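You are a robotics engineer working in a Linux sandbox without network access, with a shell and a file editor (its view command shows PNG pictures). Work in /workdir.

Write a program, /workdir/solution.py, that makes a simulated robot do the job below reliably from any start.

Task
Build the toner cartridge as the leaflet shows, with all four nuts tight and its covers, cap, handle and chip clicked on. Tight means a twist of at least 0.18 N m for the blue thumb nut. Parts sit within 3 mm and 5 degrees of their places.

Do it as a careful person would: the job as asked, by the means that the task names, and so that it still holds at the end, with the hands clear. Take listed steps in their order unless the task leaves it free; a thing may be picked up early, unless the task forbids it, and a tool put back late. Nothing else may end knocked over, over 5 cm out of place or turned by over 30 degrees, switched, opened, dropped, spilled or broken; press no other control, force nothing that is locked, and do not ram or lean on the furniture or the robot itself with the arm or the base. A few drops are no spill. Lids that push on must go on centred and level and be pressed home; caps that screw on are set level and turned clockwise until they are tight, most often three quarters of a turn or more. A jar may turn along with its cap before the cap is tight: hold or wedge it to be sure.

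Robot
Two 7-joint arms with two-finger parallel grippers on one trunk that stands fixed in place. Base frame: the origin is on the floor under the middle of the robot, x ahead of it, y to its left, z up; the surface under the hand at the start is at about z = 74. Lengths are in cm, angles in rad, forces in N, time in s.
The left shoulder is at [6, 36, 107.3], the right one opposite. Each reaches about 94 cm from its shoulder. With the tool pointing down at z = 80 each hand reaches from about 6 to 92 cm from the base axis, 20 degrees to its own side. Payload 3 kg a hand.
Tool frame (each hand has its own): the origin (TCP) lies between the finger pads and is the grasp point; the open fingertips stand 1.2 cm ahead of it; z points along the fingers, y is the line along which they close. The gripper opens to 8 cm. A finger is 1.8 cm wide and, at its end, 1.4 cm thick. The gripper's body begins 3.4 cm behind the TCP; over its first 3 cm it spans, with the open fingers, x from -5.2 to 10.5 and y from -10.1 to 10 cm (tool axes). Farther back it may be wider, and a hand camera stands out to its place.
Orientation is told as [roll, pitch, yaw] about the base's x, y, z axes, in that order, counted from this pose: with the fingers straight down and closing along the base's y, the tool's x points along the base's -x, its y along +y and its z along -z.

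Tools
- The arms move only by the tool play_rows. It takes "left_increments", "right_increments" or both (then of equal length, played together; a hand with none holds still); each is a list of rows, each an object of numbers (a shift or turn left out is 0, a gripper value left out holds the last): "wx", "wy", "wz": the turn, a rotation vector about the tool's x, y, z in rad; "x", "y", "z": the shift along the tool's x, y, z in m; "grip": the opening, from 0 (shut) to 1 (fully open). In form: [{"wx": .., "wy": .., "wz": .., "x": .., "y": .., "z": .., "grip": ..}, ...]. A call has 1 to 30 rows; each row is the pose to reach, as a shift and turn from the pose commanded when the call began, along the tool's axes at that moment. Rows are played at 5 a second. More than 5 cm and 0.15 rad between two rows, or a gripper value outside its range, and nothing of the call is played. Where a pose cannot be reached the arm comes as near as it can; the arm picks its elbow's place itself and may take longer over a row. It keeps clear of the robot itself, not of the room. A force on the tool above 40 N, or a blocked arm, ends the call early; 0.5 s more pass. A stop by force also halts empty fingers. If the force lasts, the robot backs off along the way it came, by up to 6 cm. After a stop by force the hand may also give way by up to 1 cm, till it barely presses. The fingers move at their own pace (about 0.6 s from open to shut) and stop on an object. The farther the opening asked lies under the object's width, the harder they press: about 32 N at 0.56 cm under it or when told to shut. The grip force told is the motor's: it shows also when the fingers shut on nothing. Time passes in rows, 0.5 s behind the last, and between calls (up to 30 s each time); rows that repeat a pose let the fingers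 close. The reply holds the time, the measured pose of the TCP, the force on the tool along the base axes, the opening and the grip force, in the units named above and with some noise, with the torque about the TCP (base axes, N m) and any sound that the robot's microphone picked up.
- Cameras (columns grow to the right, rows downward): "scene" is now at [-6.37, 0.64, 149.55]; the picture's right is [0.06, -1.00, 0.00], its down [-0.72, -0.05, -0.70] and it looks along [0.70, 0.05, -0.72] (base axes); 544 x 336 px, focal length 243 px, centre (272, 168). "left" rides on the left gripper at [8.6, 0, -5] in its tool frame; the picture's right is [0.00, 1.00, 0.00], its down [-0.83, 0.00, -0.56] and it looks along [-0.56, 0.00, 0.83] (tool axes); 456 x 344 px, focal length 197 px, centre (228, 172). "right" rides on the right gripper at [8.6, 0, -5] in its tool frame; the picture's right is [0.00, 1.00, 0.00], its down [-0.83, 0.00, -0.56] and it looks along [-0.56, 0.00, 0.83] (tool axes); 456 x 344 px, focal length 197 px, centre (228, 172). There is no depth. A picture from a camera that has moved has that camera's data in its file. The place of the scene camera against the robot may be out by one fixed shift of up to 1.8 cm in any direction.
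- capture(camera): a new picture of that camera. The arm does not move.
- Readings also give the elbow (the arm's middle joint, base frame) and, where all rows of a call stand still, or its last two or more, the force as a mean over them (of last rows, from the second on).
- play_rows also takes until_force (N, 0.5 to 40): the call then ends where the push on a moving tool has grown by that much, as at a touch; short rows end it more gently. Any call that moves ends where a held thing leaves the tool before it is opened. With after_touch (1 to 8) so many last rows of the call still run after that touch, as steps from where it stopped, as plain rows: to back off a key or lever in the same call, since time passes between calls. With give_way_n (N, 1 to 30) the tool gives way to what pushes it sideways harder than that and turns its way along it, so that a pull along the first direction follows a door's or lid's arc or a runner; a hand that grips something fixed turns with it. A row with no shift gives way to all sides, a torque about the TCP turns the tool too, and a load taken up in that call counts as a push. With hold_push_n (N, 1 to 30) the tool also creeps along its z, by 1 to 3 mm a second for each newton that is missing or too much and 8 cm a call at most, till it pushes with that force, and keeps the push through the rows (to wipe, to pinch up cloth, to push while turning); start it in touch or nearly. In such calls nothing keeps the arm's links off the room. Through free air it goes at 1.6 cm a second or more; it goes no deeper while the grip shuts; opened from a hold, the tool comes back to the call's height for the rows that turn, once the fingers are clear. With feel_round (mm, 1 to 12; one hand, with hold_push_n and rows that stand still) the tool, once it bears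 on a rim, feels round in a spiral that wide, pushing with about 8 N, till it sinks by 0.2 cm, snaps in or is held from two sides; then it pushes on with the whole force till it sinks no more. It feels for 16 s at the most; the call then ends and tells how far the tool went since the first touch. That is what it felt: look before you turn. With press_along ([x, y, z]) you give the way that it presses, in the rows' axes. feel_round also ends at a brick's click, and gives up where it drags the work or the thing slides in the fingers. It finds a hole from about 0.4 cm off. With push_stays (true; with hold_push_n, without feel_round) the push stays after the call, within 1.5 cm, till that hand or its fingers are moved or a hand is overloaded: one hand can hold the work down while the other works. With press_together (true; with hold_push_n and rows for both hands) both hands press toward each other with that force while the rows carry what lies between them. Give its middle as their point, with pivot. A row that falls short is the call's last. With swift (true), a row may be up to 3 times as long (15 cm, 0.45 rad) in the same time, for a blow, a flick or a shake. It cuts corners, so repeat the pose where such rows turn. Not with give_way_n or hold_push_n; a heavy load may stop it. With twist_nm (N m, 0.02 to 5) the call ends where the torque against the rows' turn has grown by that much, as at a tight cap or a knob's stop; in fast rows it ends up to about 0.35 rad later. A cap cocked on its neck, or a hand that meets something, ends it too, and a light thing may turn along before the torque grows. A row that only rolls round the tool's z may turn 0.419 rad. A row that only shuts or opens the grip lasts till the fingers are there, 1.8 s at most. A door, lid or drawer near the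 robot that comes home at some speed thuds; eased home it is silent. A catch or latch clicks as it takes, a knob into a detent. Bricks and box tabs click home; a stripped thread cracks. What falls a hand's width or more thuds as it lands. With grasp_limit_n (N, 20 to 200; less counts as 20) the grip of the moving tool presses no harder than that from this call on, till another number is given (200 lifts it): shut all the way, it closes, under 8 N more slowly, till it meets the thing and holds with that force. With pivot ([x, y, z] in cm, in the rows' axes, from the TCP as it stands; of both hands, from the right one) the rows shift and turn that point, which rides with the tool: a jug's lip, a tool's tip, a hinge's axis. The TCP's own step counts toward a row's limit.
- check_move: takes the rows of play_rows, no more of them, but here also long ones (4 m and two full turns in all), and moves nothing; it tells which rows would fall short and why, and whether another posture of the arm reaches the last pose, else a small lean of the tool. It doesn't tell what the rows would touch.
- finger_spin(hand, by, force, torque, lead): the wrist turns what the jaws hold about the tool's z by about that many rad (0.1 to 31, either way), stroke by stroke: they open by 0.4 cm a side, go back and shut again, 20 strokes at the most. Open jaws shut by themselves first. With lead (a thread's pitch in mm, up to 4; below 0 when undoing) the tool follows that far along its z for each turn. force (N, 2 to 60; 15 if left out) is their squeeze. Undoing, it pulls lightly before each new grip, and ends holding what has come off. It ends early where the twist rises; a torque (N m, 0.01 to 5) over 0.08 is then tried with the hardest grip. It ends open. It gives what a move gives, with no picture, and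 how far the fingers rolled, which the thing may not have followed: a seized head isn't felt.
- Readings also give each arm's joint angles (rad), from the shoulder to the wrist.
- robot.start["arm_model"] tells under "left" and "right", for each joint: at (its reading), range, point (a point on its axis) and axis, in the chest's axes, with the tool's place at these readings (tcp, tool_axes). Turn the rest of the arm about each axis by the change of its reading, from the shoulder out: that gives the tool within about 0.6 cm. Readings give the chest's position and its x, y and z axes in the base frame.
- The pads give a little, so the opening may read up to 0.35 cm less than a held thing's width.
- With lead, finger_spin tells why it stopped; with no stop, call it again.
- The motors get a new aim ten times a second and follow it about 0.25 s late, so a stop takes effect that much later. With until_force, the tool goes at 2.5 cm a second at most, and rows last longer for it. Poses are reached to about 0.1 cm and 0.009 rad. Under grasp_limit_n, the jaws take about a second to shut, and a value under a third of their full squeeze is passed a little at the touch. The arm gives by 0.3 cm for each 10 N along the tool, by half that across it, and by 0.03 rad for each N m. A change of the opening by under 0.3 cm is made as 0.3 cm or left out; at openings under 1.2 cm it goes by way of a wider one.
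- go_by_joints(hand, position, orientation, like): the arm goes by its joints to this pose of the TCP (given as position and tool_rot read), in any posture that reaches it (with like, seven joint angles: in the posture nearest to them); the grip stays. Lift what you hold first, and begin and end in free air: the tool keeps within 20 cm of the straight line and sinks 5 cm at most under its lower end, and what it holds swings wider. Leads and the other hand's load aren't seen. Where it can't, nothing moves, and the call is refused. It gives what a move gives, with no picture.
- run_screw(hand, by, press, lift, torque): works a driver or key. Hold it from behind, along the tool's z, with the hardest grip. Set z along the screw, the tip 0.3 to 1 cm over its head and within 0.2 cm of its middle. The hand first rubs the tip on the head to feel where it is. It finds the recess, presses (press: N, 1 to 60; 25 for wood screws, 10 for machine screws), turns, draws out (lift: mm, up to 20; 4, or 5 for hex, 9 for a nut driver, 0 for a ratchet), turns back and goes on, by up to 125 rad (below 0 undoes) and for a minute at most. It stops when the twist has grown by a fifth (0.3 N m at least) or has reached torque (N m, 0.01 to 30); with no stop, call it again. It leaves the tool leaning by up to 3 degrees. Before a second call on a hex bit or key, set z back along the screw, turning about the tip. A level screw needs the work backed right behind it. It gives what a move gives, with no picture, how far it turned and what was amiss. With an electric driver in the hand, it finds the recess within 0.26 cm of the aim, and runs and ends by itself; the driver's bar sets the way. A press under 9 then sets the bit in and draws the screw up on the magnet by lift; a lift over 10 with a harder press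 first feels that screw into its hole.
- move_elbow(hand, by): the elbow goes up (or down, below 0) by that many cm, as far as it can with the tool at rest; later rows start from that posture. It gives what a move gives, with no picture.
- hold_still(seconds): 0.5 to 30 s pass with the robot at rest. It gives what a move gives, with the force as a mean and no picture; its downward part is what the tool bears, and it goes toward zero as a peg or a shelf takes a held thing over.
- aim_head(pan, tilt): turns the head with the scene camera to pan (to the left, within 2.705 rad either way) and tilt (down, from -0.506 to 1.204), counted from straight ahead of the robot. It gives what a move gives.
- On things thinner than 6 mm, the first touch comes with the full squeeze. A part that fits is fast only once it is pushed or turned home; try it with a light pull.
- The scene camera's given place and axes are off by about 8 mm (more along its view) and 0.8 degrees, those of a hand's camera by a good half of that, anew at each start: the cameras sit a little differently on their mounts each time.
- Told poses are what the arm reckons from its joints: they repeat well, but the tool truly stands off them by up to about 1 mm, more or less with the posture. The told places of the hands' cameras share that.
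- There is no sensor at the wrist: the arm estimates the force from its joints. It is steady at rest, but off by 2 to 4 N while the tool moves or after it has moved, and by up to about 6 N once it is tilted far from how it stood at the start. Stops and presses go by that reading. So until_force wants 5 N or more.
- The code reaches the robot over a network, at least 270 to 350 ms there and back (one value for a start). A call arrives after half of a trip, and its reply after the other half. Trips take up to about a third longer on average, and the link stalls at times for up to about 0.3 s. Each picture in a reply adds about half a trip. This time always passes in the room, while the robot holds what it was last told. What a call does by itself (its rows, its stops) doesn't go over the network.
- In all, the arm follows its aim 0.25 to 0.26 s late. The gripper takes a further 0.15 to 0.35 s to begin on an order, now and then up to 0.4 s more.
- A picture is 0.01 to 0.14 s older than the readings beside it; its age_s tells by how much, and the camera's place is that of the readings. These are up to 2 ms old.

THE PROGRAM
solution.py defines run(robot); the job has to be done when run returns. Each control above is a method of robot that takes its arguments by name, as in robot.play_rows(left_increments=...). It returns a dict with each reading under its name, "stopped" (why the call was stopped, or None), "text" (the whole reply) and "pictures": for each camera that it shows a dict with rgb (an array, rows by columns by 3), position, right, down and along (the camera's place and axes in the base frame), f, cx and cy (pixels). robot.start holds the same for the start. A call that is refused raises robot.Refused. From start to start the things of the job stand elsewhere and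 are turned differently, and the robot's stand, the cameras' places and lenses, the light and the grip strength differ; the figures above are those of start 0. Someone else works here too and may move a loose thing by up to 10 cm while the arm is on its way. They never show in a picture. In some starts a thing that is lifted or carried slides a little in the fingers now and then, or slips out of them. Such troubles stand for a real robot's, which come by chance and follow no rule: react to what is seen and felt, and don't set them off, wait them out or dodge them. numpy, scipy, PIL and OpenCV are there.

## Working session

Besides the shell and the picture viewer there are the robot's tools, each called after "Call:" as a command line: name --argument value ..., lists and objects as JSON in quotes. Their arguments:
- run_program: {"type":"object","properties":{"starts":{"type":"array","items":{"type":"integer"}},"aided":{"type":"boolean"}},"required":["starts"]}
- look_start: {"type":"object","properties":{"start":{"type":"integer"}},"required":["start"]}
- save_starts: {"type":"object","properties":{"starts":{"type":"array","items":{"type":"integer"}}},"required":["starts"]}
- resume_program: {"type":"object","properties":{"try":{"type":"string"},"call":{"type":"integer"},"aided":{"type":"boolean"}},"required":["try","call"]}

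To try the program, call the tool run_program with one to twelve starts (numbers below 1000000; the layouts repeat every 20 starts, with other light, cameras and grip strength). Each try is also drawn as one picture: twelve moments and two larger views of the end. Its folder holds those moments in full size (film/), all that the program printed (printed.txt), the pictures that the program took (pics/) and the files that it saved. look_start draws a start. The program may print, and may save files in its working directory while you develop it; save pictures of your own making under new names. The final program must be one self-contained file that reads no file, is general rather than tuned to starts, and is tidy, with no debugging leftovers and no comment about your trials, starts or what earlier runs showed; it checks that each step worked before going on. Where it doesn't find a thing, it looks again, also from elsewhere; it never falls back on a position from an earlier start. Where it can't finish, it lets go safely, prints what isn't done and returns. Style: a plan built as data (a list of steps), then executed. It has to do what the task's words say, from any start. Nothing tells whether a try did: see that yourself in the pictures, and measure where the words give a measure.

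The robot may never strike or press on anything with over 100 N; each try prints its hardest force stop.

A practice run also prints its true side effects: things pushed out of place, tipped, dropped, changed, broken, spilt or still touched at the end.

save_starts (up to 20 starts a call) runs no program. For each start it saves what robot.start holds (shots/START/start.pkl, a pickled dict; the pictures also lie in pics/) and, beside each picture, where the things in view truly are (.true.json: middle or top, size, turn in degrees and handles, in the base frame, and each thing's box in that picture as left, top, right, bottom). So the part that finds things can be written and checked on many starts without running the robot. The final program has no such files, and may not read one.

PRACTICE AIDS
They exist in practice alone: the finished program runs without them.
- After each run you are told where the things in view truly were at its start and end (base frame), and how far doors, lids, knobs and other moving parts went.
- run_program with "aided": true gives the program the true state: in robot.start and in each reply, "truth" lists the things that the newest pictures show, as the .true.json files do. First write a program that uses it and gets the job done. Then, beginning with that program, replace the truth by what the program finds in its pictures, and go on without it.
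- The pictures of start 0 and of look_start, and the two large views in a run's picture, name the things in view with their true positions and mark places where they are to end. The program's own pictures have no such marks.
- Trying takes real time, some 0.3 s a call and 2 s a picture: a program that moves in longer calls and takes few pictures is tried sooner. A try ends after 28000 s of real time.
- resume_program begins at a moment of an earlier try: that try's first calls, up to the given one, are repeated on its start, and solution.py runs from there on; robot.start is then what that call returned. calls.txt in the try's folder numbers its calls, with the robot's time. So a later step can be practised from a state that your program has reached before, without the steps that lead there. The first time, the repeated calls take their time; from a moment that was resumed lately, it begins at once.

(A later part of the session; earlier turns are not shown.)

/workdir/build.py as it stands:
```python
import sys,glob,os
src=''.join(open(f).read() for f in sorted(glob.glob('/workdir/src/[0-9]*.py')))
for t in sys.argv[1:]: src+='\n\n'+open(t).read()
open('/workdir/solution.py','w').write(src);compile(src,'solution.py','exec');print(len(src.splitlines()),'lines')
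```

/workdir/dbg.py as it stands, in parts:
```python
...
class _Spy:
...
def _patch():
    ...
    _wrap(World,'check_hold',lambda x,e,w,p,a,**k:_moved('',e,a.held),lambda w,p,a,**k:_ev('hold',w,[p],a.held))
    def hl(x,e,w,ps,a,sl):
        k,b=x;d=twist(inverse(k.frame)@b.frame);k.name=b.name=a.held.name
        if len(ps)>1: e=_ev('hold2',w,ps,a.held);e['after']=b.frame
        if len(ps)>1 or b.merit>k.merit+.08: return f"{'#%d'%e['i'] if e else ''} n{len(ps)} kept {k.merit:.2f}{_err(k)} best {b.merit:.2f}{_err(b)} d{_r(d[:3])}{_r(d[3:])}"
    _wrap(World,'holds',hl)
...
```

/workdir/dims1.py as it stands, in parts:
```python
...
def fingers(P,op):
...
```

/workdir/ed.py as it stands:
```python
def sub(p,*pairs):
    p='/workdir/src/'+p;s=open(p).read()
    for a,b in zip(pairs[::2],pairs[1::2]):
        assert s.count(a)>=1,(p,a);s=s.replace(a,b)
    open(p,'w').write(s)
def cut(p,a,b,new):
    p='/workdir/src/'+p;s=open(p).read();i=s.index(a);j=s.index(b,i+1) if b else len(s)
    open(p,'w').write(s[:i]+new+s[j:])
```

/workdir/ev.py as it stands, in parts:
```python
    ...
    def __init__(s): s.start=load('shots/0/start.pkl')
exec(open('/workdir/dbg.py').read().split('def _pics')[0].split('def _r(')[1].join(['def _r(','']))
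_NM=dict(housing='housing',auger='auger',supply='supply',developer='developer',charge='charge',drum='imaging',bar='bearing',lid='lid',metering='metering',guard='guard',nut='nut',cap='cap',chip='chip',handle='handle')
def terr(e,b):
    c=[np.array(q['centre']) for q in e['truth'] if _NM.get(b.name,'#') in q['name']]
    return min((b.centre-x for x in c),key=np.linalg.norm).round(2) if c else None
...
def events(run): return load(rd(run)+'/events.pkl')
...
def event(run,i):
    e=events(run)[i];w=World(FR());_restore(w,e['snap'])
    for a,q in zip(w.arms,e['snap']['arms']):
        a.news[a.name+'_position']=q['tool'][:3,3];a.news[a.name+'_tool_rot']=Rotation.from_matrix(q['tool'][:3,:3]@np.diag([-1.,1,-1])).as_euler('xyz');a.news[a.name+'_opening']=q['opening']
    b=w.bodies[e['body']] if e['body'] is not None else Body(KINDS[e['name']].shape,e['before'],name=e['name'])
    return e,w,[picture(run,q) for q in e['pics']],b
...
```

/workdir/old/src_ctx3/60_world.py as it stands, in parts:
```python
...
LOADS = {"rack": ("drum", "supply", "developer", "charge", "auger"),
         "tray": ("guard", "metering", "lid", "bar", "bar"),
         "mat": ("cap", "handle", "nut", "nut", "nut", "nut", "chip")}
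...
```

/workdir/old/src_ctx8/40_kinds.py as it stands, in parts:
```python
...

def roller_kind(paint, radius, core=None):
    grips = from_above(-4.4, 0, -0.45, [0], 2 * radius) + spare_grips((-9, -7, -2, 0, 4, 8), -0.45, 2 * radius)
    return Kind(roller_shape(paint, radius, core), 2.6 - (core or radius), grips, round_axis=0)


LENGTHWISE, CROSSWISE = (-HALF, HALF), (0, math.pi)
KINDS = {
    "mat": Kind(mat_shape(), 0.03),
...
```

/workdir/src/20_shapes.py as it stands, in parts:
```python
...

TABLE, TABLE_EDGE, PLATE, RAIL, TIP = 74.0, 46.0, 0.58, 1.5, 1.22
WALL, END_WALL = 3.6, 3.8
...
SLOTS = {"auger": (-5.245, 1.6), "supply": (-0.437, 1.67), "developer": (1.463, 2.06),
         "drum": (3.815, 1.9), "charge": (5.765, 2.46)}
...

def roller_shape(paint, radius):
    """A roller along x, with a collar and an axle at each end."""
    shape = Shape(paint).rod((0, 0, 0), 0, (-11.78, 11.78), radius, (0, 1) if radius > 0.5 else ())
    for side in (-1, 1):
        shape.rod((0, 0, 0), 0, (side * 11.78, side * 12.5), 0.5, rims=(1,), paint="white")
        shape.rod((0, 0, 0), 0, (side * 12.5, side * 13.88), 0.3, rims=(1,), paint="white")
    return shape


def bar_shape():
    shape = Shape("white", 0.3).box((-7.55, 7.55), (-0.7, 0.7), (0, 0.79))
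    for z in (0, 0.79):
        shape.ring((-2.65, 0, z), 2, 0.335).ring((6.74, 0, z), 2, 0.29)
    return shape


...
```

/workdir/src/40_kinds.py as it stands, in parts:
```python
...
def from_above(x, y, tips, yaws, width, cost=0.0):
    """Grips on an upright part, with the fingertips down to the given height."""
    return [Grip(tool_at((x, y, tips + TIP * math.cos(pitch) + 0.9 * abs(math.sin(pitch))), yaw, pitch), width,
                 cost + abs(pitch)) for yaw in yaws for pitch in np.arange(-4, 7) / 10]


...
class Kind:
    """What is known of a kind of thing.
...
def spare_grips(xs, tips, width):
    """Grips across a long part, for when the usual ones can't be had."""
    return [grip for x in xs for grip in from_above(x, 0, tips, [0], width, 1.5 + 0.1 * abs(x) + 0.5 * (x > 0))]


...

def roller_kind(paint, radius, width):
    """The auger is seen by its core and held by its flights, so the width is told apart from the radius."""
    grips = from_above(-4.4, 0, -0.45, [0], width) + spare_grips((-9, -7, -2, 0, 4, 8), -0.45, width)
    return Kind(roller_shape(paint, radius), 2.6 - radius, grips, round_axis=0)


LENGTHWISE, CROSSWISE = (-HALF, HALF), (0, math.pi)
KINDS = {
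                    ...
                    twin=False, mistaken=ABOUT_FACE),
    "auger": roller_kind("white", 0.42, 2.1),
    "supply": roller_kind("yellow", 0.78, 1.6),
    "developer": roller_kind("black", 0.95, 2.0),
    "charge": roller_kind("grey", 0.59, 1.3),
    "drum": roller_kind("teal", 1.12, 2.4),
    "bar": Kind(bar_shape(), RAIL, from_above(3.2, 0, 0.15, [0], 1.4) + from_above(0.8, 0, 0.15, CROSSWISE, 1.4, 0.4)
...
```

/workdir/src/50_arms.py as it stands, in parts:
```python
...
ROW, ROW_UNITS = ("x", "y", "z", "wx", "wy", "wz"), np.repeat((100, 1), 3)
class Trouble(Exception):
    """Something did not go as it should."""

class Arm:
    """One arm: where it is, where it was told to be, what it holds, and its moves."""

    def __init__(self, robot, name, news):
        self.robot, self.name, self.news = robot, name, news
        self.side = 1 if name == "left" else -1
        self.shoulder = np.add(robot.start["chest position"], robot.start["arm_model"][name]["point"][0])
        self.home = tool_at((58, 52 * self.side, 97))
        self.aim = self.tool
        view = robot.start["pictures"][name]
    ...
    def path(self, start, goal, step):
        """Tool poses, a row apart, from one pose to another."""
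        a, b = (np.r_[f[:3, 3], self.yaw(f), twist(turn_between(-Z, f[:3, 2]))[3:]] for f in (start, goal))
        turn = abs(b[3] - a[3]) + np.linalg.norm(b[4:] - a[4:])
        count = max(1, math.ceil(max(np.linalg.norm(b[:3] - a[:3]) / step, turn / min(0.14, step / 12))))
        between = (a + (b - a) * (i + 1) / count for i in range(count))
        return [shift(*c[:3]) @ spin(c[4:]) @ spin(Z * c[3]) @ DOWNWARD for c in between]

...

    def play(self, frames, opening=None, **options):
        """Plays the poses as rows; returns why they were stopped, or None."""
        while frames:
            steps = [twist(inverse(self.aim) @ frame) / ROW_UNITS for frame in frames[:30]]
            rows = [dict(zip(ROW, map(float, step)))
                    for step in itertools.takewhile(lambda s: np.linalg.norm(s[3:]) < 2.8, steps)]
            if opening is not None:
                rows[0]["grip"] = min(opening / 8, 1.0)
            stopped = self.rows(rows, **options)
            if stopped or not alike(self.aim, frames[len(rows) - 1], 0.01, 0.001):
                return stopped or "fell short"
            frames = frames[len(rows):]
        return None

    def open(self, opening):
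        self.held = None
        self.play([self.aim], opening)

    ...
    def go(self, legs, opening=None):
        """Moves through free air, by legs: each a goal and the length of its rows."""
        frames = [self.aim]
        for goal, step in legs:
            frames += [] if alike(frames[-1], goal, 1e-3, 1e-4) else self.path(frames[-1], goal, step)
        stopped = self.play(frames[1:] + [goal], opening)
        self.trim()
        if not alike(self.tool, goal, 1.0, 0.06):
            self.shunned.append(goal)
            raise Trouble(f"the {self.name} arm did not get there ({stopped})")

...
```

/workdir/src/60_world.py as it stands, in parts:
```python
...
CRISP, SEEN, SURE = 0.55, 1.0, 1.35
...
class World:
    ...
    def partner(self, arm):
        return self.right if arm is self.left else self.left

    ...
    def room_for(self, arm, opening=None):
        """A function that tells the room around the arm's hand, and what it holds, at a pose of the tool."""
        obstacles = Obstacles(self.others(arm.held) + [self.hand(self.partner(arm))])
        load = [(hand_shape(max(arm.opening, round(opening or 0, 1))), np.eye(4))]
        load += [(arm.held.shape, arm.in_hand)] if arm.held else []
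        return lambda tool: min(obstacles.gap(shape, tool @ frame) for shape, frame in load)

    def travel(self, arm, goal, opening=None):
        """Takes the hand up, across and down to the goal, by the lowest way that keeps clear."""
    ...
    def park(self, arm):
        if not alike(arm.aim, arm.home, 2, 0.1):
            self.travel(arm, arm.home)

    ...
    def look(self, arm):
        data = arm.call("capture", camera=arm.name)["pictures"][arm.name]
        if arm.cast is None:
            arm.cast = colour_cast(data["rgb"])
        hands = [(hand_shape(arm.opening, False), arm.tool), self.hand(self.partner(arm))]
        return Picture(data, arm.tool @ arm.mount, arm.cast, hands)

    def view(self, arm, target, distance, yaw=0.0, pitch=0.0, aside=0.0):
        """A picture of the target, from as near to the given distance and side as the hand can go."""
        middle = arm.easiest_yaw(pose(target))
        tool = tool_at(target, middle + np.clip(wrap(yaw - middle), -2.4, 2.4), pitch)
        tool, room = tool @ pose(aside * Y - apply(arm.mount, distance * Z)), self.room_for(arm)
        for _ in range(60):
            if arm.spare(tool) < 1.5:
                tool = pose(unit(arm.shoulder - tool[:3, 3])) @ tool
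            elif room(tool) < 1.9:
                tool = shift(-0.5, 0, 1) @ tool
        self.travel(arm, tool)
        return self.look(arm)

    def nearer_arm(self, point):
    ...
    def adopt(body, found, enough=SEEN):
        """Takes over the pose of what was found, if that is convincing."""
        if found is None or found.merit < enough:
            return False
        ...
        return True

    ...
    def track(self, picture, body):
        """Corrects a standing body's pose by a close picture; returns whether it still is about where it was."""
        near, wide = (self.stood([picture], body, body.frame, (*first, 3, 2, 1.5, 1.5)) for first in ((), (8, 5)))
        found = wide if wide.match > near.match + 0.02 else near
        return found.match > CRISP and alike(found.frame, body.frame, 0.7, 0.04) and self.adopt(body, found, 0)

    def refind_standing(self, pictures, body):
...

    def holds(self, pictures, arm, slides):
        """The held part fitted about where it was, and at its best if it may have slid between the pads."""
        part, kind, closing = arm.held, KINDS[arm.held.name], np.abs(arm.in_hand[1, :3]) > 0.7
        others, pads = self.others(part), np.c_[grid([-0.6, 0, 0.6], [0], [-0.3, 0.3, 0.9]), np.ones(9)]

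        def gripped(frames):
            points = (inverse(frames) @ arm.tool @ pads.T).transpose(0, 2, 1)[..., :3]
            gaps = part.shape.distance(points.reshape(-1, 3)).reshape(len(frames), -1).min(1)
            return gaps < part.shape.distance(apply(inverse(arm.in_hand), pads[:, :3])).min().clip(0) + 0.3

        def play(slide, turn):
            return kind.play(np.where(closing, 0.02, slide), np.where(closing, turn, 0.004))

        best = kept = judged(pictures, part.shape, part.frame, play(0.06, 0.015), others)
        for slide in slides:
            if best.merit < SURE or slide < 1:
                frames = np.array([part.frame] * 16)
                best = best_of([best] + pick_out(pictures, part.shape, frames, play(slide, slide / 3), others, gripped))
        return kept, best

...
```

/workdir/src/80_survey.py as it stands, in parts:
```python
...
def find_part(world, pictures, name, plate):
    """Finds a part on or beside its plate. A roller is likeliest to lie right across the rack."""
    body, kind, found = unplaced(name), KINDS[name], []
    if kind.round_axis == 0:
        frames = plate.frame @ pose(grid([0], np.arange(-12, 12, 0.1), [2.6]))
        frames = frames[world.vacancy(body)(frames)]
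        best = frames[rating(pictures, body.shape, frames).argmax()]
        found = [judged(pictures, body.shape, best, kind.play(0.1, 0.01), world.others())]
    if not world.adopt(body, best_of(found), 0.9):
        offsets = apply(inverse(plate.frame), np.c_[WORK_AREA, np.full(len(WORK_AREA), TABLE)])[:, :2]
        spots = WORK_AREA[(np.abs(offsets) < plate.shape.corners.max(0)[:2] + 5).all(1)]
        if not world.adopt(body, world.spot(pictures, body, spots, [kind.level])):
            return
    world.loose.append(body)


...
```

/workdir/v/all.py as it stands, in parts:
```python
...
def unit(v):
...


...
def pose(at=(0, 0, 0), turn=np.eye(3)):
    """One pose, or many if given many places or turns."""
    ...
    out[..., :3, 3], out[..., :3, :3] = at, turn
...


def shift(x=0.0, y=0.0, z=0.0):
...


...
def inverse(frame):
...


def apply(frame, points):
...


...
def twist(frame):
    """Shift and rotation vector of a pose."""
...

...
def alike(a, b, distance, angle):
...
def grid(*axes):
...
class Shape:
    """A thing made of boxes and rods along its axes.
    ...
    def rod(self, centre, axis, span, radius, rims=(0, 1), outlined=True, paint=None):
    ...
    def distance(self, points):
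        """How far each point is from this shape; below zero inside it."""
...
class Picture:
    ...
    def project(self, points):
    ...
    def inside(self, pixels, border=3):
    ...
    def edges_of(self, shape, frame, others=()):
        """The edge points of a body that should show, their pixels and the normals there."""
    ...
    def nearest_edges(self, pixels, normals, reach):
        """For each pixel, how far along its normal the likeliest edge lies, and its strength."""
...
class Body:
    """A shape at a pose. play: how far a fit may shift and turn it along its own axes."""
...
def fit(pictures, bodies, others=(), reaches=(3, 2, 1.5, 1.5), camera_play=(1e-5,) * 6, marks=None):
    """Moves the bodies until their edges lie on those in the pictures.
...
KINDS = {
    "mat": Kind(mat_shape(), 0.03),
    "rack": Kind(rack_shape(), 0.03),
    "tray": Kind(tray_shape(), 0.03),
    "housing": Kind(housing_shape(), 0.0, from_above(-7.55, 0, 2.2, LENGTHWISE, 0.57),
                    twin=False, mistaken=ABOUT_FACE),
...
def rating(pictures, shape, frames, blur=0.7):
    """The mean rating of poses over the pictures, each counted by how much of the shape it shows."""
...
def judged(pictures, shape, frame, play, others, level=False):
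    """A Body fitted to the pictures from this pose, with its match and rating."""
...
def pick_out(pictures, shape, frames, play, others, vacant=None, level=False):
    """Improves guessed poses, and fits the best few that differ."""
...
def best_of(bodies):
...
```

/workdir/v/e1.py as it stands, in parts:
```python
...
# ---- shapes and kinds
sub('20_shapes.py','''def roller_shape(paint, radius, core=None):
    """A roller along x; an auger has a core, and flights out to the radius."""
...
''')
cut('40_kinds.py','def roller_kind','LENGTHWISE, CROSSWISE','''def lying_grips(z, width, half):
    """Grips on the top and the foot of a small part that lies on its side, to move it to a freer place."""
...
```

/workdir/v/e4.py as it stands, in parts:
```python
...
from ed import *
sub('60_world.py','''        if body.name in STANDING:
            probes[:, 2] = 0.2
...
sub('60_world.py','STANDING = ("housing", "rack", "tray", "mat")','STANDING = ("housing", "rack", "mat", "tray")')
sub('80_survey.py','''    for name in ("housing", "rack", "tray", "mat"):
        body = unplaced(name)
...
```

```bash
cd /workdir && cat > v/e2.py <<'EOF'
import sys;sys.path.insert(0,'/workdir')
from ed import *
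sub('50_arms.py','''class Arm:
''','''class Unreached(Trouble):
    """An arm did not get to where it was sent."""


class Arm:
''','raise Trouble(f"the {self.name} arm did not get there','raise Unreached(f"the {self.name} arm did not get there')
cut('50_arms.py','    def play(self','    def open(self','''    def play(self, frames, opening=None, delay=0, **options):
        """Plays the poses as rows, with a new opening after so many of them; returns why they were stopped, or None."""
        while frames:
            steps = [twist(inverse(self.aim) @ frame) / ROW_UNITS for frame in frames[:30]]
            rows = [dict(zip(ROW, map(float, step)))
                    for step in itertools.takewhile(lambda s: np.linalg.norm(s[3:]) < 2.8, steps)]
            if opening is not None and 0 <= delay < len(rows):
                rows[delay]["grip"] = min(opening / 8, 1.0)
            stopped = self.rows(rows, **options)
            if stopped or not alike(self.aim, frames[len(rows) - 1], 0.01, 0.001):
                return stopped or "fell short"
            frames, delay = frames[len(rows):], delay - len(rows)
        return None

''')
sub('50_arms.py','''        """Moves through free air, by legs: each a goal and the length of its rows."""
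        frames = [self.aim]
        for goal, step in legs:
            frames += [] if alike(frames[-1], goal, 1e-3, 1e-4) else self.path(frames[-1], goal, step)
        stopped = self.play(frames[1:] + [goal], opening)
''','''        """Moves through free air, by legs: each a goal and the length of its rows. The fingers wait for the first."""
        frames, ends = [self.aim], []
        for goal, step in legs:
            frames += [] if alike(frames[-1], goal, 1e-3, 1e-4) else self.path(frames[-1], goal, step)
            ends.append(len(frames))
        stopped = self.play(frames[1:] + [goal], opening, max(ends[0] - 2, 0))
''')
sub('60_world.py','''        tool, room = tool @ pose(aside * Y - apply(arm.mount, distance * Z)), self.room_for(arm)
''','''        opening = None if arm.held else 8.0
        tool, room = tool @ pose(aside * Y - apply(arm.mount, distance * Z)), self.room_for(arm, opening)
''','''        self.travel(arm, tool)
        return self.look(arm)
''','''        with contextlib.suppress(Unreached):
            self.travel(arm, tool, opening)
        return self.look(arm)
''','''        return found.match > CRISP and alike(found.frame, body.frame, 0.7, 0.04) and self.adopt(body, found, 0)
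''','''        return found.match > CRISP - 0.07 and alike(found.frame, body.frame, 0.7, 0.04) and self.adopt(body, found, 0)
''')
cut('60_world.py','    def holds(self',None,'''    def holds(self, pictures, arm, slides, doubt):
        """The held part fitted about where it was, and at its best if it may have slid between the pads.

        doubt: how much better it has to fit for each cm of a slide. Also gives by how much the slide wins.
        """
        part, kind, closing = arm.held, KINDS[arm.held.name], np.abs(arm.in_hand[1, :3]) > 0.7
        others, pads = self.others(part), np.c_[grid([-0.6, 0, 0.6], [0], [-0.3, 0.3, 0.9]), np.ones(9)]

        def gripped(frames):
            points = (inverse(frames) @ arm.tool @ pads.T).transpose(0, 2, 1)[..., :3]
            gaps = part.shape.distance(points.reshape(-1, 3)).reshape(len(frames), -1).min(1)
            return gaps < part.shape.distance(apply(inverse(arm.in_hand), pads[:, :3])).min().clip(0) + 0.3

        def play(slide, turn):
            return kind.play(np.where(closing, 0.02, slide), np.where(closing, turn, 0.004))

        def gain(body):
            return body.merit - kept.merit - doubt * kind.travel(body.frame, kept.frame)

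        kept = judged(pictures, part.shape, part.frame, play(0.06, 0.015), others)
        found, frames = [kept], np.array([part.frame] * 16)
        for slide in slides:
            if best_of(found).merit < SURE or slide < 1:
                turn = min(slide / 3, 1.5 * slide / part.shape.radius)
                found += pick_out(pictures, part.shape, frames, play(slide, turn), others, gripped)
        best = max(found, key=gain)
        return kept, best, gain(best)

    def check_hold(self, picture, arm, slides=(0.4, 1.2), suspect=False):
        """Finds how the held part sits in the fingers. Unless a slide shows plainly, the other hand looks too."""
        part, other = arm.held, self.partner(arm)
        kept, best, gain = self.holds([picture], arm, slides, 0.25)
        if suspect or (0.1 < gain < 0.6 and KINDS[part.name].travel(best.frame, kept.frame) > 0.3):
            try:
                pictures = [picture, self.view(other, part.centre, 32, -0.9 * other.side, -0.45)]
                kept, best, gain = self.holds(pictures, arm, slides, 0.15 if suspect else 0.25)
            finally:
                self.park(other)
        if gain < 0.1 or not self.adopt(part, best, SEEN - 0.1):
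            self.adopt(part, kept, SEEN + 0.15)
        arm.in_hand = inverse(arm.tool) @ part.frame
''')
EOF
python3 v/e2.py && python3 - <<'EOF'
s=open('/workdir/dbg.py').read()
s=s.replace("""    def hl(x,e,w,ps,a,sl):
        k,b=x;""","""    def hl(x,e,w,ps,a,sl,doubt):
        k,b,gain=x;""").replace("""n{len(ps)} kept""","""n{len(ps)} gain {gain:.2f} kept""")
open('/workdir/dbg.py','w').write(s)
EOF
python3 build.py; cat > v/h1.py <<'EOF'
# replay hold events with the true in-hand pose disturbed
import sys;sys.path.insert(0,'/workdir')
from ev import *
import types
for run in sys.argv[1:]:
    E=events(run)
    for e in E:
        if e['kind'] not in('hold','hold2'): continue
        e,w,ps,b=event(run,e['i']);arm=[a for a in w.arms if a.held][0]
        er=terr(e,b)
        if er is not None and np.linalg.norm(er)>.3: continue
        if arm.held.name not in LOADS['rack']+('bar','metering'): continue
        k,best,g=w.holds(ps,arm,(.4,1.2),.25);tr=KINDS[b.name].travel(best.frame,k.frame)
        if len(ps)>1 or g>.1 or b.name in LOADS['rack']: print(run,e['i'],b.name,len(ps),f'kept {k.merit:.2f}',terr(e,types.SimpleNamespace(name=b.name,centre=k.centre)),f'best {best.merit:.2f} gain {g:.2f} tr {tr:.2f}',terr(e,types.SimpleNamespace(name=b.name,centre=best.centre)) if g>.1 else '')
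EOF
export OMP_NUM_THREADS=1 OPENBLAS_NUM_THREADS=1; (python3 v/h1.py 26_45 26_51 > v/h1a.txt & python3 v/h1.py 26_40 26_41 > v/h1b.txt; wait); cat v/h1a.txt v/h1b.txt | awk '{for(i=1;i<=NF;i++) if($i=="gain") g=$(i+1); if (g>0.1) print}'; cat v/h1a.txt v/h1b.txt | wc -l; grep -h auger v/h1?.txt | head -12
```

```text
2128 lines
26_45 13 supply 1 kept 1.07 [-0.1  -0.09 -0.09] best 1.47 gain 0.32 tr 0.35 [-0.07  0.04  0.06]
26_45 22 developer 2 kept 0.95 [-0.08  0.06 -0.17] best 1.19 gain 0.13 tr 0.46 [-0.01  0.07  0.16]
26_45 36 charge 1 kept 0.78 [-0.07  0.05  0.08] best 1.02 gain 0.16 tr 0.32 [-0.04  0.01  0.06]
26_51 40 charge 1 kept 0.85 [0.07 0.02 0.05] best 1.06 gain 0.16 tr 0.18 [ 0.06  0.09 -0.05]
26_51 48 drum 1 kept 0.89 [ 0.03  0.07 -0.21] best 1.16 gain 0.19 tr 0.35 [ 0.03  0.01 -0.39]
26_51 50 drum 1 kept 0.81 [ 0.02  0.17 -0.16] best 1.35 gain 0.44 tr 0.42 [ 0.03  0.05 -0.29]
26_51 52 drum 1 kept 0.81 [-0.04  0.07 -0.16] best 1.32 gain 0.40 tr 0.46 [-0.   -0.04 -0.32]
26_40 31 auger 1 kept 0.56 [ 0.07  0.1  -0.1 ] best 0.90 gain 0.14 tr 0.80 [ 0.05  0.22 -0.13]
26_40 43 supply 1 kept 1.14 [0.01 0.15 0.06] best 1.37 gain 0.11 tr 0.54 [0.01 0.14 0.3 ]
26_40 109 bar 1 kept 1.45 [-0.02  0.04  0.11] best 1.81 gain 0.29 tr 0.30 [-0.01  0.06 -0.02]
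26_40 121 bar 1 kept 1.20 [ 0.02  0.   -0.16] best 1.46 gain 0.22 tr 0.16 [ 0.02  0.   -0.11]
26_41 30 charge 1 kept 0.93 [ 0.02  0.02 -0.09] best 1.09 gain 0.12 tr 0.16 [-0.04  0.05 -0.05]
82
26_45 3 auger 1 kept 0.58 [-0.05 -0.13  0.09] best 0.58 gain -0.00 tr 0.00 
26_45 4 auger 2 kept 0.90 [-0.04 -0.08  0.02] best 1.02 gain 0.02 tr 0.40 
26_45 6 auger 1 kept 0.67 [-0.15 -0.07  0.08] best 0.67 gain -0.00 tr 0.00 
26_45 8 auger 1 kept 0.53 [-0.06 -0.09  0.09] best 0.66 gain 0.07 tr 0.25 
26_45 9 auger 2 kept 0.93 [-0.06 -0.05  0.1 ] best 0.93 gain -0.00 tr 0.00 
26_51 4 auger 1 kept 0.76 [-0.05 -0.08 -0.1 ] best 0.76 gain -0.00 tr 0.00 
26_51 5 auger 2 kept 0.87 [-0.05 -0.08 -0.04] best 1.03 gain 0.09 tr 0.29 
26_51 7 auger 1 kept 0.69 [-0.03 -0.04 -0.14] best 0.69 gain -0.00 tr 0.00 
26_51 9 auger 1 kept 0.70 [-0.01 -0.12 -0.12] best 0.89 gain 0.04 tr 0.60 
26_51 10 auger 2 kept 0.91 [-0.   -0.12 -0.04] best 1.02 gain 0.04 tr 0.30 
26_40 3 auger 1 kept 0.55 [ 0.03  0.11 -0.1 ] best 0.74 gain 0.04 tr 0.59 
26_40 4 auger 2 kept 0.84 [ 0.03  0.12 -0.05] best 0.99 gain 0.02 tr 0.49 
```

```bash
cd /workdir && export OMP_NUM_THREADS=1 OPENBLAS_NUM_THREADS=1; cat v/r1.py; grep -h "drum\|charge" v/h1?.txt | cut -c1-110; python3 ev.py 1.5 2 26_51 50 26_45 42 26_45 3 26_45 4
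```

```text
import sys;sys.path.insert(0,'/workdir')
from ev import *
R=dict(auger=('white',1.05,.46),supply=('yellow',.8),developer=('black',1.0),charge=('grey',.65),drum=('teal',1.2))
res={}
for run in ['26_40','26_45','26_41','26_51']:
    seen=set()
    for e in events(run):
        if e['kind']=='refind' and e['name'] in R and e['name'] not in seen:
            seen.add(e['name']);e,w,ps,b=event(run,e['i']);k=KINDS[b.name];a=R[b.name]
            for d in (-.04,0,.04,.08):
                sh=roller_shape(a[0],a[1]-d) if len(a)==2 else roller_shape(a[0],a[1],a[2]-d)
                x=judged(ps,sh,b.frame,.3*w.leeway(b),w.others(b));x.name=b.name
                res.setdefault((b.name,d),[]).append(np.r_[terr(e,x)[1:],x.match])
for k,v in res.items(): v=np.array(v);print(k,'y',v[:,0].round(2),'z',v[:,1].round(2),'match',v[:,2].round(2))
26_45 34 charge 1 kept 0.88 [-0.04  0.03  0.03] best 0.88 gain -0.00 tr 0.00 
26_45 36 charge 1 kept 0.78 [-0.07  0.05  0.08] best 1.02 gain 0.16 tr 0.32 [-0.04  0.01  0.06]
26_45 40 drum 1 kept 1.08 [-0.08  0.07 -0.26] best 1.22 gain 0.02 tr 0.48 
26_45 42 drum 1 kept 1.00 [-0.08  0.08 -0.18] best 1.14 gain 0.01 tr 0.52 
26_45 44 drum 1 kept 0.93 [-0.11 -0.02 -0.24] best 0.93 gain -0.00 tr 0.00 
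26_51 40 charge 1 kept 0.85 [0.07 0.02 0.05] best 1.06 gain 0.16 tr 0.18 [ 0.06  0.09 -0.05]
26_51 42 charge 1 kept 1.29 [-0.03  0.09 -0.06] best 1.29 gain -0.00 tr 0.00 
26_51 44 charge 1 kept 1.23 [0.02 0.11 0.01] best 1.23 gain -0.00 tr 0.00 
26_51 48 drum 1 kept 0.89 [ 0.03  0.07 -0.21] best 1.16 gain 0.19 tr 0.35 [ 0.03  0.01 -0.39]
26_51 50 drum 1 kept 0.81 [ 0.02  0.17 -0.16] best 1.35 gain 0.44 tr 0.42 [ 0.03  0.05 -0.29]
26_51 52 drum 1 kept 0.81 [-0.04  0.07 -0.16] best 1.32 gain 0.40 tr 0.46 [-0.   -0.04 -0.32]
26_40 62 charge 1 kept 0.69 [ 0.07  0.17 -0.  ] best 0.69 gain -0.00 tr 0.00 
26_40 64 charge 1 kept 0.88 [0.05 0.2  0.08] best 0.88 gain -0.00 tr 0.00 
26_40 71 drum 1 kept 0.88 [-0.01  0.11 -0.04] best 0.95 gain 0.01 tr 0.24 
26_40 73 drum 1 kept 0.87 [-0.07  0.1  -0.06] best 1.01 gain 0.07 tr 0.23 
26_41 30 charge 1 kept 0.93 [ 0.02  0.02 -0.09] best 1.09 gain 0.12 tr 0.16 [-0.04  0.05 -0.05]
26_41 32 charge 1 kept 0.91 [ 0.05  0.05 -0.07] best 1.14 gain 0.05 tr 0.77 
26_41 34 charge 1 kept 0.95 [0.03 0.04 0.03] best 0.95 gain -0.00 tr 0.00 
26_41 38 drum 1 kept 1.01 [-0.    0.07 -0.08] best 1.01 gain -0.00 tr 0.00 
26_41 40 drum 1 kept 1.10 [-0.01  0.07 -0.01] best 1.10 gain -0.00 tr 0.00 
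26_41 42 drum 1 kept 1.04 [-0.06  0.11  0.08] best 1.11 gain 0.06 tr 0.04 
```

View /workdir/v/e.png

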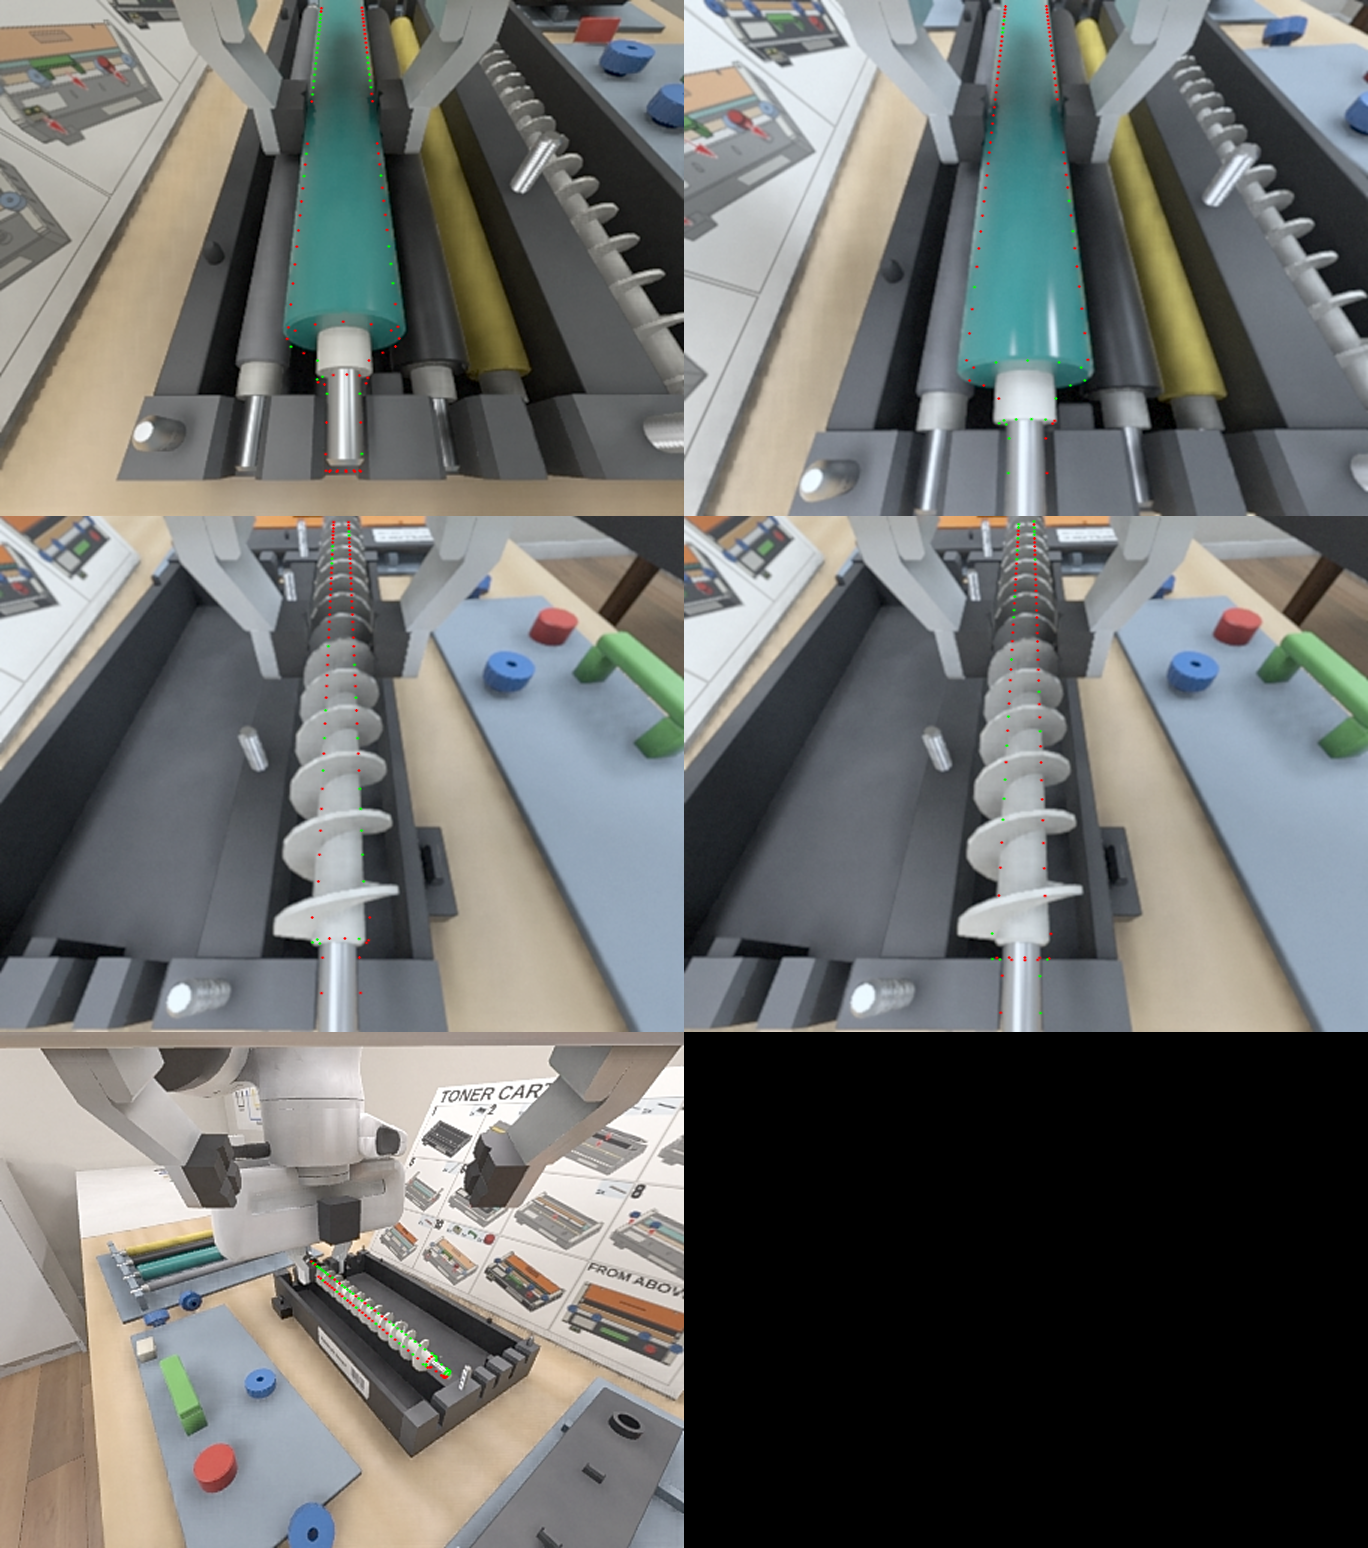

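```bash
cd /workdir && export OMP_NUM_THREADS=1 OPENBLAS_NUM_THREADS=1; cat > v/r2.py <<'EOF'
import sys;sys.path.insert(0,'/workdir')
from ev import *
import types
R0=dict(auger=.46,supply=.8,developer=1.0,charge=.65,drum=1.2)
res={}
for run in ['26_40','26_45','26_41','26_51']:
    for e in events(run):
        if e['kind']!='hold' or e['name'] not in R0: continue
        e,w,ps,b=event(run,e['i']);p=ps[0];er=terr(e,b)
        if np.linalg.norm(er)>.4: continue
        f=shift(*-er)@b.frame  # at the true centre
        eye=apply(inverse(f),p.eye);s=np.sign(eye[0])
        def width(x0,x1,r):
            sh=Shape(step=.1).rod((0,0,0),0,(s*x0,s*x1),r,())
            pts,px,n=p.edges_of(sh,f)
            if len(pts)<8: return np.nan
            off,st=p.nearest_edges(px,n,3);ax=apply(inverse(f),pts)*[1,0,0];out=((px-p.project(apply(f,ax)))*n).sum(1)
            depth=(pts-p.eye)@p.camera[:3,2];side=(px-p.project(apply(f,ax)))[:,0]>0
            d=off*np.sign(out)*depth/p.focal;ok=st>5
            if (ok&side).sum()<3 or (ok&~side).sum()<3: return np.nan
            return r+(np.median(d[ok&side])+np.median(d[ok&~side]))/2
        def station(x,r):
            a=np.linspace(-.5,.5,9);up=unit(eye*[0,1,1]);sd=np.cross(X,up)
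            pts=apply(f,X*s*x+r*(np.outer(np.cos(a),up)+np.outer(np.sin(a),sd)));px=p.project(pts)
            if not p.inside(px,8).all(): return np.nan
            n=p.project(pts+.01*s*f[:3,0])-px;k=np.linalg.norm(n,axis=1)/.01
            off,st=p.nearest_edges(px,unit(n),6);return x+np.median(off/k)
        r=R0[b.name];res.setdefault(b.name,[]).append([width(7,11.5,r),width(11.9,12.45,.5),width(12.6,13.7,.3),station(11.78,r),station(12.5,.5),station(13.88,.3)])
for k,v in res.items(): v=np.array(v);print(k,len(v),np.nanmedian(v,0).round(3),np.nanstd(v,0).round(3),np.isfinite(v).sum(0))
EOF
python3 v/r2.py 2>&1 | grep -v Warn
```

```text
auger 15 [ 0.454  0.453  0.296 11.758 12.447 13.826] [0.009 0.008 0.025 0.041 0.043 0.012] [15  6 13 15 15  3]
supply 12 [ 0.797  0.502  0.29  11.853 12.526 13.812] [0.008 0.006 0.02  0.043 0.061 0.018] [12 12 12 12 12  3]
developer 12 [ 0.991  0.503  0.289 11.845 12.515 13.782] [0.019 0.014 0.028 0.032 0.061 0.014] [12 12 12 12 12  3]
charge 15 [ 0.654  0.505  0.299 11.868 12.514 13.916] [0.007 0.007 0.025 0.033 0.053 0.017] [15 15 15 15 15  6]
drum 12 [ 1.2    0.505  0.288 11.838 12.507 13.828] [0.015 0.009 0.029 0.046 0.065 0.017] [12 12 12 12 12  3]
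```

```bash
cd /workdir && export OMP_NUM_THREADS=1 OPENBLAS_NUM_THREADS=1; cat > v/e3.py <<'EOF'
import sys;sys.path.insert(0,'/workdir')
from ed import *
cut('20_shapes.py','def roller_shape','def bar_shape','''def roller_shape(paint, radius):
    """A roller along x, with a collar and an axle at each end."""
    shape = Shape(paint).rod((0, 0, 0), 0, (-11.85, 11.85), radius, (0, 1) if radius > 0.5 else ())
    for side in (-1, 1):
        shape.rod((0, 0, 0), 0, (side * 11.85, side * 12.5), min(radius, 0.5), rims=(1,), paint="white")
        shape.rod((0, 0, 0), 0, (side * 12.5, side * 13.85), 0.3, rims=(1,), paint="white")
    return shape


''')
cut('40_kinds.py','def roller_kind','LENGTHWISE, CROSSWISE','''def roller_kind(paint, radius, core=None):
    """The auger is held by its flights and seen by its core."""
    grips = from_above(-4.4, 0, -0.45, [0], 2 * radius) + spare_grips((-9, -7, -2, 0, 4, 8), -0.45, 2 * radius)
    return Kind(roller_shape(paint, core or radius), NOTCH - (core or radius), grips, round_axis=0)


''')
sub('40_kinds.py','0.42, 2.1)','1.05, 0.455)','0.78, 1.6)','0.8)','0.95, 2.0)','1.0)','0.59, 1.3)','0.65)','1.12, 2.4)','1.2)')
sub('20_shapes.py','TABLE, TABLE_EDGE, PLATE, RAIL, TIP = 74.0, 46.0, 0.58, 1.5, 1.22','TABLE, TABLE_EDGE, PLATE, RAIL, NOTCH, TIP = 74.0, 46.0, 0.58, 1.5, 2.6, 1.22')
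sub('80_survey.py','np.arange(-12, 12, 0.1), [2.6]','np.arange(-12, 12, 0.1), [NOTCH]')
EOF
python3 v/e3.py; cat > v/r3.py <<'EOF'
import sys;sys.path.insert(0,'/workdir')
from ev import *
import types
res={}
for run in sys.argv[1:]:
    for e in events(run):
        if e['kind']!='hold' or e['name'] not in SLOTS: continue
        e,w,ps,b=event(run,e['i']);p=ps[0];er=terr(e,b);k=KINDS[b.name];arm=[a for a in w.arms if a.held][0]
        if np.linalg.norm(er)>.4: continue
        f=shift(z=-er[2])@b.frame;others=w.others(b);closing=np.abs(arm.in_hand[1,:3])>.7
        for var,(pl,re) in dict(old=((.06,.06),(3,2,1.5,1.5)),wide=((.2,.06),(6,4,3,2,1.5)),wider=((.3,.15),(8,6,4,3,2,1.5))).items():
            o=[];m=[]
            for d in (-.25,-.12,0,.12,.25):
                x=Body(b.shape,f@shift(d),k.play(np.where(closing,.02,[pl[0],pl[1],pl[1]]),np.where(closing,.015,.004)));fit(ps,[x],others,re);x.rating=rating(ps,x.shape,x.frame[None])[0]
                o.append(twist(inverse(f)@x.frame)[[0,2,4]]);m.append(x.merit)
            res.setdefault((b.name,var),[]).append(np.r_[np.std(o,0)[0],np.abs(o).mean(0)[1:],np.median(m),np.std(np.array(o)[1:4,0])])
for k,v in res.items(): v=np.array(v);print(k,len(v),'spread',np.median(v[:,0]).round(3),v[:,0].max().round(2),'inner',np.median(v[:,4]).round(3),'dz,tilt',v[:,1:3].mean(0).round(3),'merit',np.percentile(v[:,3],[0,50]).round(2))
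EOF
python3 v/r3.py 26_40 26_41 26_45 26_51
```

```text
('auger', 'old') 15 spread 0.172 0.18 inner 0.092 dz,tilt [0.007 0.002] merit [0.46 0.62]
('auger', 'wide') 15 spread 0.155 0.18 inner 0.07 dz,tilt [0.009 0.003] merit [0.48 0.72]
('auger', 'wider') 15 spread 0.149 0.18 inner 0.001 dz,tilt [0.031 0.003] merit [0.5  0.75]
('supply', 'old') 12 spread 0.17 0.19 inner 0.084 dz,tilt [0.018 0.003] merit [1.12 1.22]
('supply', 'wide') 12 spread 0.145 0.19 inner 0.031 dz,tilt [0.018 0.003] merit [1.21 1.38]
('supply', 'wider') 12 spread 0.114 0.16 inner 0.0 dz,tilt [0.045 0.004] merit [1.36 1.45]
('developer', 'old') 12 spread 0.171 0.18 inner 0.09 dz,tilt [0.015 0.005] merit [0.77 0.86]
('developer', 'wide') 12 spread 0.138 0.17 inner 0.047 dz,tilt [0.015 0.005] merit [0.83 1.  ]
('developer', 'wider') 12 spread 0.119 0.16 inner 0.018 dz,tilt [0.051 0.005] merit [0.86 1.02]
('charge', 'old') 15 spread 0.173 0.18 inner 0.085 dz,tilt [0.011 0.003] merit [0.73 1.07]
('charge', 'wide') 15 spread 0.15 0.2 inner 0.071 dz,tilt [0.011 0.003] merit [0.75 1.16]
('charge', 'wider') 15 spread 0.132 0.22 inner 0.006 dz,tilt [0.034 0.003] merit [0.92 1.17]
('drum', 'old') 12 spread 0.172 0.18 inner 0.092 dz,tilt [0.023 0.003] merit [0.73 0.95]
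('drum', 'wide') 12 spread 0.16 0.2 inner 0.074 dz,tilt [0.024 0.004] merit [0.77 1.06]
('drum', 'wider') 12 spread 0.15 0.17 inner 0.029 dz,tilt [0.053 0.004] merit [0.97 1.14]
```

```bash
cd /workdir && export OMP_NUM_THREADS=1 OPENBLAS_NUM_THREADS=1; cat > v/r3.py <<'EOF'
import sys;sys.path.insert(0,'/workdir')
from ev import *
for run in sys.argv[1:]:
    last=None
    for e in events(run):
        if e['kind']!='hold' or e['name'] not in SLOTS: continue
        e,w,ps,b=event(run,e['i']);p=ps[0];er=terr(e,b);k=KINDS[b.name];arm=[a for a in w.arms if a.held][0]
        if np.linalg.norm(er)>.4: continue
        f=shift(z=-er[2])@b.frame;others=w.others(b);closing=np.abs(arm.in_hand[1,:3])>.7
        c=[]
        for d in np.arange(-6,7)*.1:
            x=Body(b.shape,f@shift(d),k.play(np.where(closing,.02,[.3,.1,.1]),np.where(closing,.015,.004)));fit(ps,[x],others,(4,3,2,1.5));x.rating=rating(ps,x.shape,x.frame[None])[0]
            c.append(((inverse(arm.tool)@x.frame)[0,3],x.match,x.rating,d))
        c=np.array(c);i=c[:,1].argmax();j=(c[:,1]+c[:,2]).argmax();far=np.abs(c[:,0]-c[i,0])>.08
        print(run,e['i'],b.name,f'was {arm.in_hand[0,3]:.2f} bymatch {c[i,0]:.2f} {c[i,1]:.2f} (+{c[i,1]-c[far,1].max():.2f}) bymerit {c[j,0]:.2f} {c[j,1]+c[j,2]:.2f}')
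EOF
python3 v/r3.py 26_40 26_51 26_41
```

```text
26_40 3 auger was -4.41 bymatch -4.50 0.46 (+0.03) bymerit -4.50 0.77
26_40 6 auger was -4.37 bymatch -4.20 0.43 (+0.03) bymerit -4.50 0.73
26_40 8 auger was -4.37 bymatch -4.78 0.47 (+0.03) bymerit -4.50 0.75
26_40 31 auger was -4.18 bymatch -4.24 0.53 (+0.02) bymerit -4.24 0.61
26_40 34 auger was -4.17 bymatch -4.24 0.53 (+0.00) bymerit -4.24 0.83
26_40 36 auger was -4.17 bymatch -3.59 0.51 (+0.00) bymerit -4.24 0.81
26_40 41 supply was -4.33 bymatch -4.26 0.82 (+0.03) bymerit -4.26 1.45
26_40 43 supply was -4.27 bymatch -4.26 0.82 (+0.06) bymerit -4.26 1.36
26_40 45 supply was -4.25 bymatch -4.26 0.86 (+0.04) bymerit -4.26 1.41
26_40 49 developer was -4.46 bymatch -4.47 0.73 (+0.02) bymerit -4.47 1.04
26_40 52 developer was -4.57 bymatch -4.43 0.65 (+0.04) bymerit -4.43 0.87
26_40 54 developer was -4.57 bymatch -4.46 0.69 (+0.01) bymerit -4.46 0.92
26_40 59 charge was -4.44 bymatch -4.55 0.51 (+0.02) bymerit -4.55 0.91
26_40 62 charge was -4.48 bymatch -4.52 0.67 (+0.08) bymerit -4.52 1.00
26_40 64 charge was -4.48 bymatch -4.50 0.69 (+0.04) bymerit -4.50 1.00
26_40 68 drum was -4.46 bymatch -4.51 0.60 (+0.05) bymerit -4.51 0.98
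26_40 71 drum was -4.49 bymatch -4.52 0.75 (+0.01) bymerit -4.52 1.13
26_40 73 drum was -4.49 bymatch -4.51 0.80 (+0.02) bymerit -4.51 1.20
26_51 4 auger was -4.42 bymatch -4.40 0.41 (+0.05) bymerit -4.40 0.81
26_51 7 auger was -4.39 bymatch -4.41 0.47 (+0.01) bymerit -4.41 0.73
26_51 9 auger was -4.39 bymatch -4.40 0.44 (+0.05) bymerit -4.40 0.72
26_51 14 supply was -4.39 bymatch -4.37 0.76 (+0.10) bymerit -4.37 1.47
26_51 16 supply was -4.39 bymatch -4.38 0.83 (+0.06) bymerit -4.38 1.47
26_51 18 supply was -4.39 bymatch -4.38 0.84 (+0.04) bymerit -4.38 1.47
26_51 22 developer was -4.40 bymatch -4.40 0.66 (+0.04) bymerit -4.40 1.10
26_51 25 developer was -4.36 bymatch -4.42 0.71 (+0.09) bymerit -4.42 1.02
26_51 27 developer was -4.36 bymatch -4.77 0.66 (+0.02) bymerit -4.42 0.96
26_51 31 charge was -4.44 bymatch -4.53 0.80 (+0.02) bymerit -4.53 1.31
26_51 33 charge was -4.44 bymatch -4.53 0.82 (+0.02) bymerit -4.53 1.23
26_51 35 charge was -4.44 bymatch -4.53 0.83 (+0.02) bymerit -4.53 1.27
26_51 40 charge was -6.33 bymatch -6.34 0.60 (+0.10) bymerit -6.34 1.08
26_51 42 charge was -6.36 bymatch -6.34 0.65 (+0.05) bymerit -6.34 1.24
26_51 44 charge was -6.34 bymatch -6.27 0.66 (+0.02) bymerit -6.27 1.24
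26_51 48 drum was -4.39 bymatch -4.45 0.81 (+0.15) bymerit -4.45 1.20
26_51 50 drum was -4.39 bymatch -4.45 0.80 (+0.05) bymerit -4.45 1.29
26_51 52 drum was -4.39 bymatch -4.45 0.80 (+0.06) bymerit -4.45 1.31
26_41 4 auger was -4.34 bymatch -4.35 0.53 (+0.07) bymerit -4.35 0.89
26_41 6 auger was -4.34 bymatch -4.21 0.52 (+0.01) bymerit -4.36 0.88
26_41 8 auger was -4.34 bymatch -4.43 0.51 (+0.02) bymerit -4.43 0.76
26_41 13 supply was -4.27 bymatch -4.30 0.84 (+0.08) bymerit -4.30 1.59
26_41 15 supply was -4.29 bymatch -4.30 0.87 (+0.02) bymerit -4.30 1.58
26_41 17 supply was -4.29 bymatch -4.30 0.90 (+0.04) bymerit -4.30 1.58
26_41 21 developer was -4.42 bymatch -4.39 0.77 (+0.11) bymerit -4.39 1.23
26_41 24 developer was -4.39 bymatch -4.38 0.85 (+0.08) bymerit -4.38 1.29
26_41 26 developer was -4.38 bymatch -4.38 0.85 (+0.04) bymerit -4.38 1.26
26_41 30 charge was -4.35 bymatch -4.39 0.87 (+0.05) bymerit -4.39 1.36
26_41 32 charge was -4.38 bymatch -4.49 0.88 (+0.00) bymerit -4.39 1.35
26_41 34 charge was -4.38 bymatch -4.38 0.89 (+0.02) bymerit -4.38 1.39
26_41 38 drum was -4.14 bymatch -4.12 0.81 (+0.04) bymerit -4.12 1.21
26_41 40 drum was -4.11 bymatch -4.21 0.83 (+0.00) bymerit -4.11 1.24
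26_41 42 drum was -4.12 bymatch -4.11 0.86 (+0.01) bymerit -4.11 1.30
```

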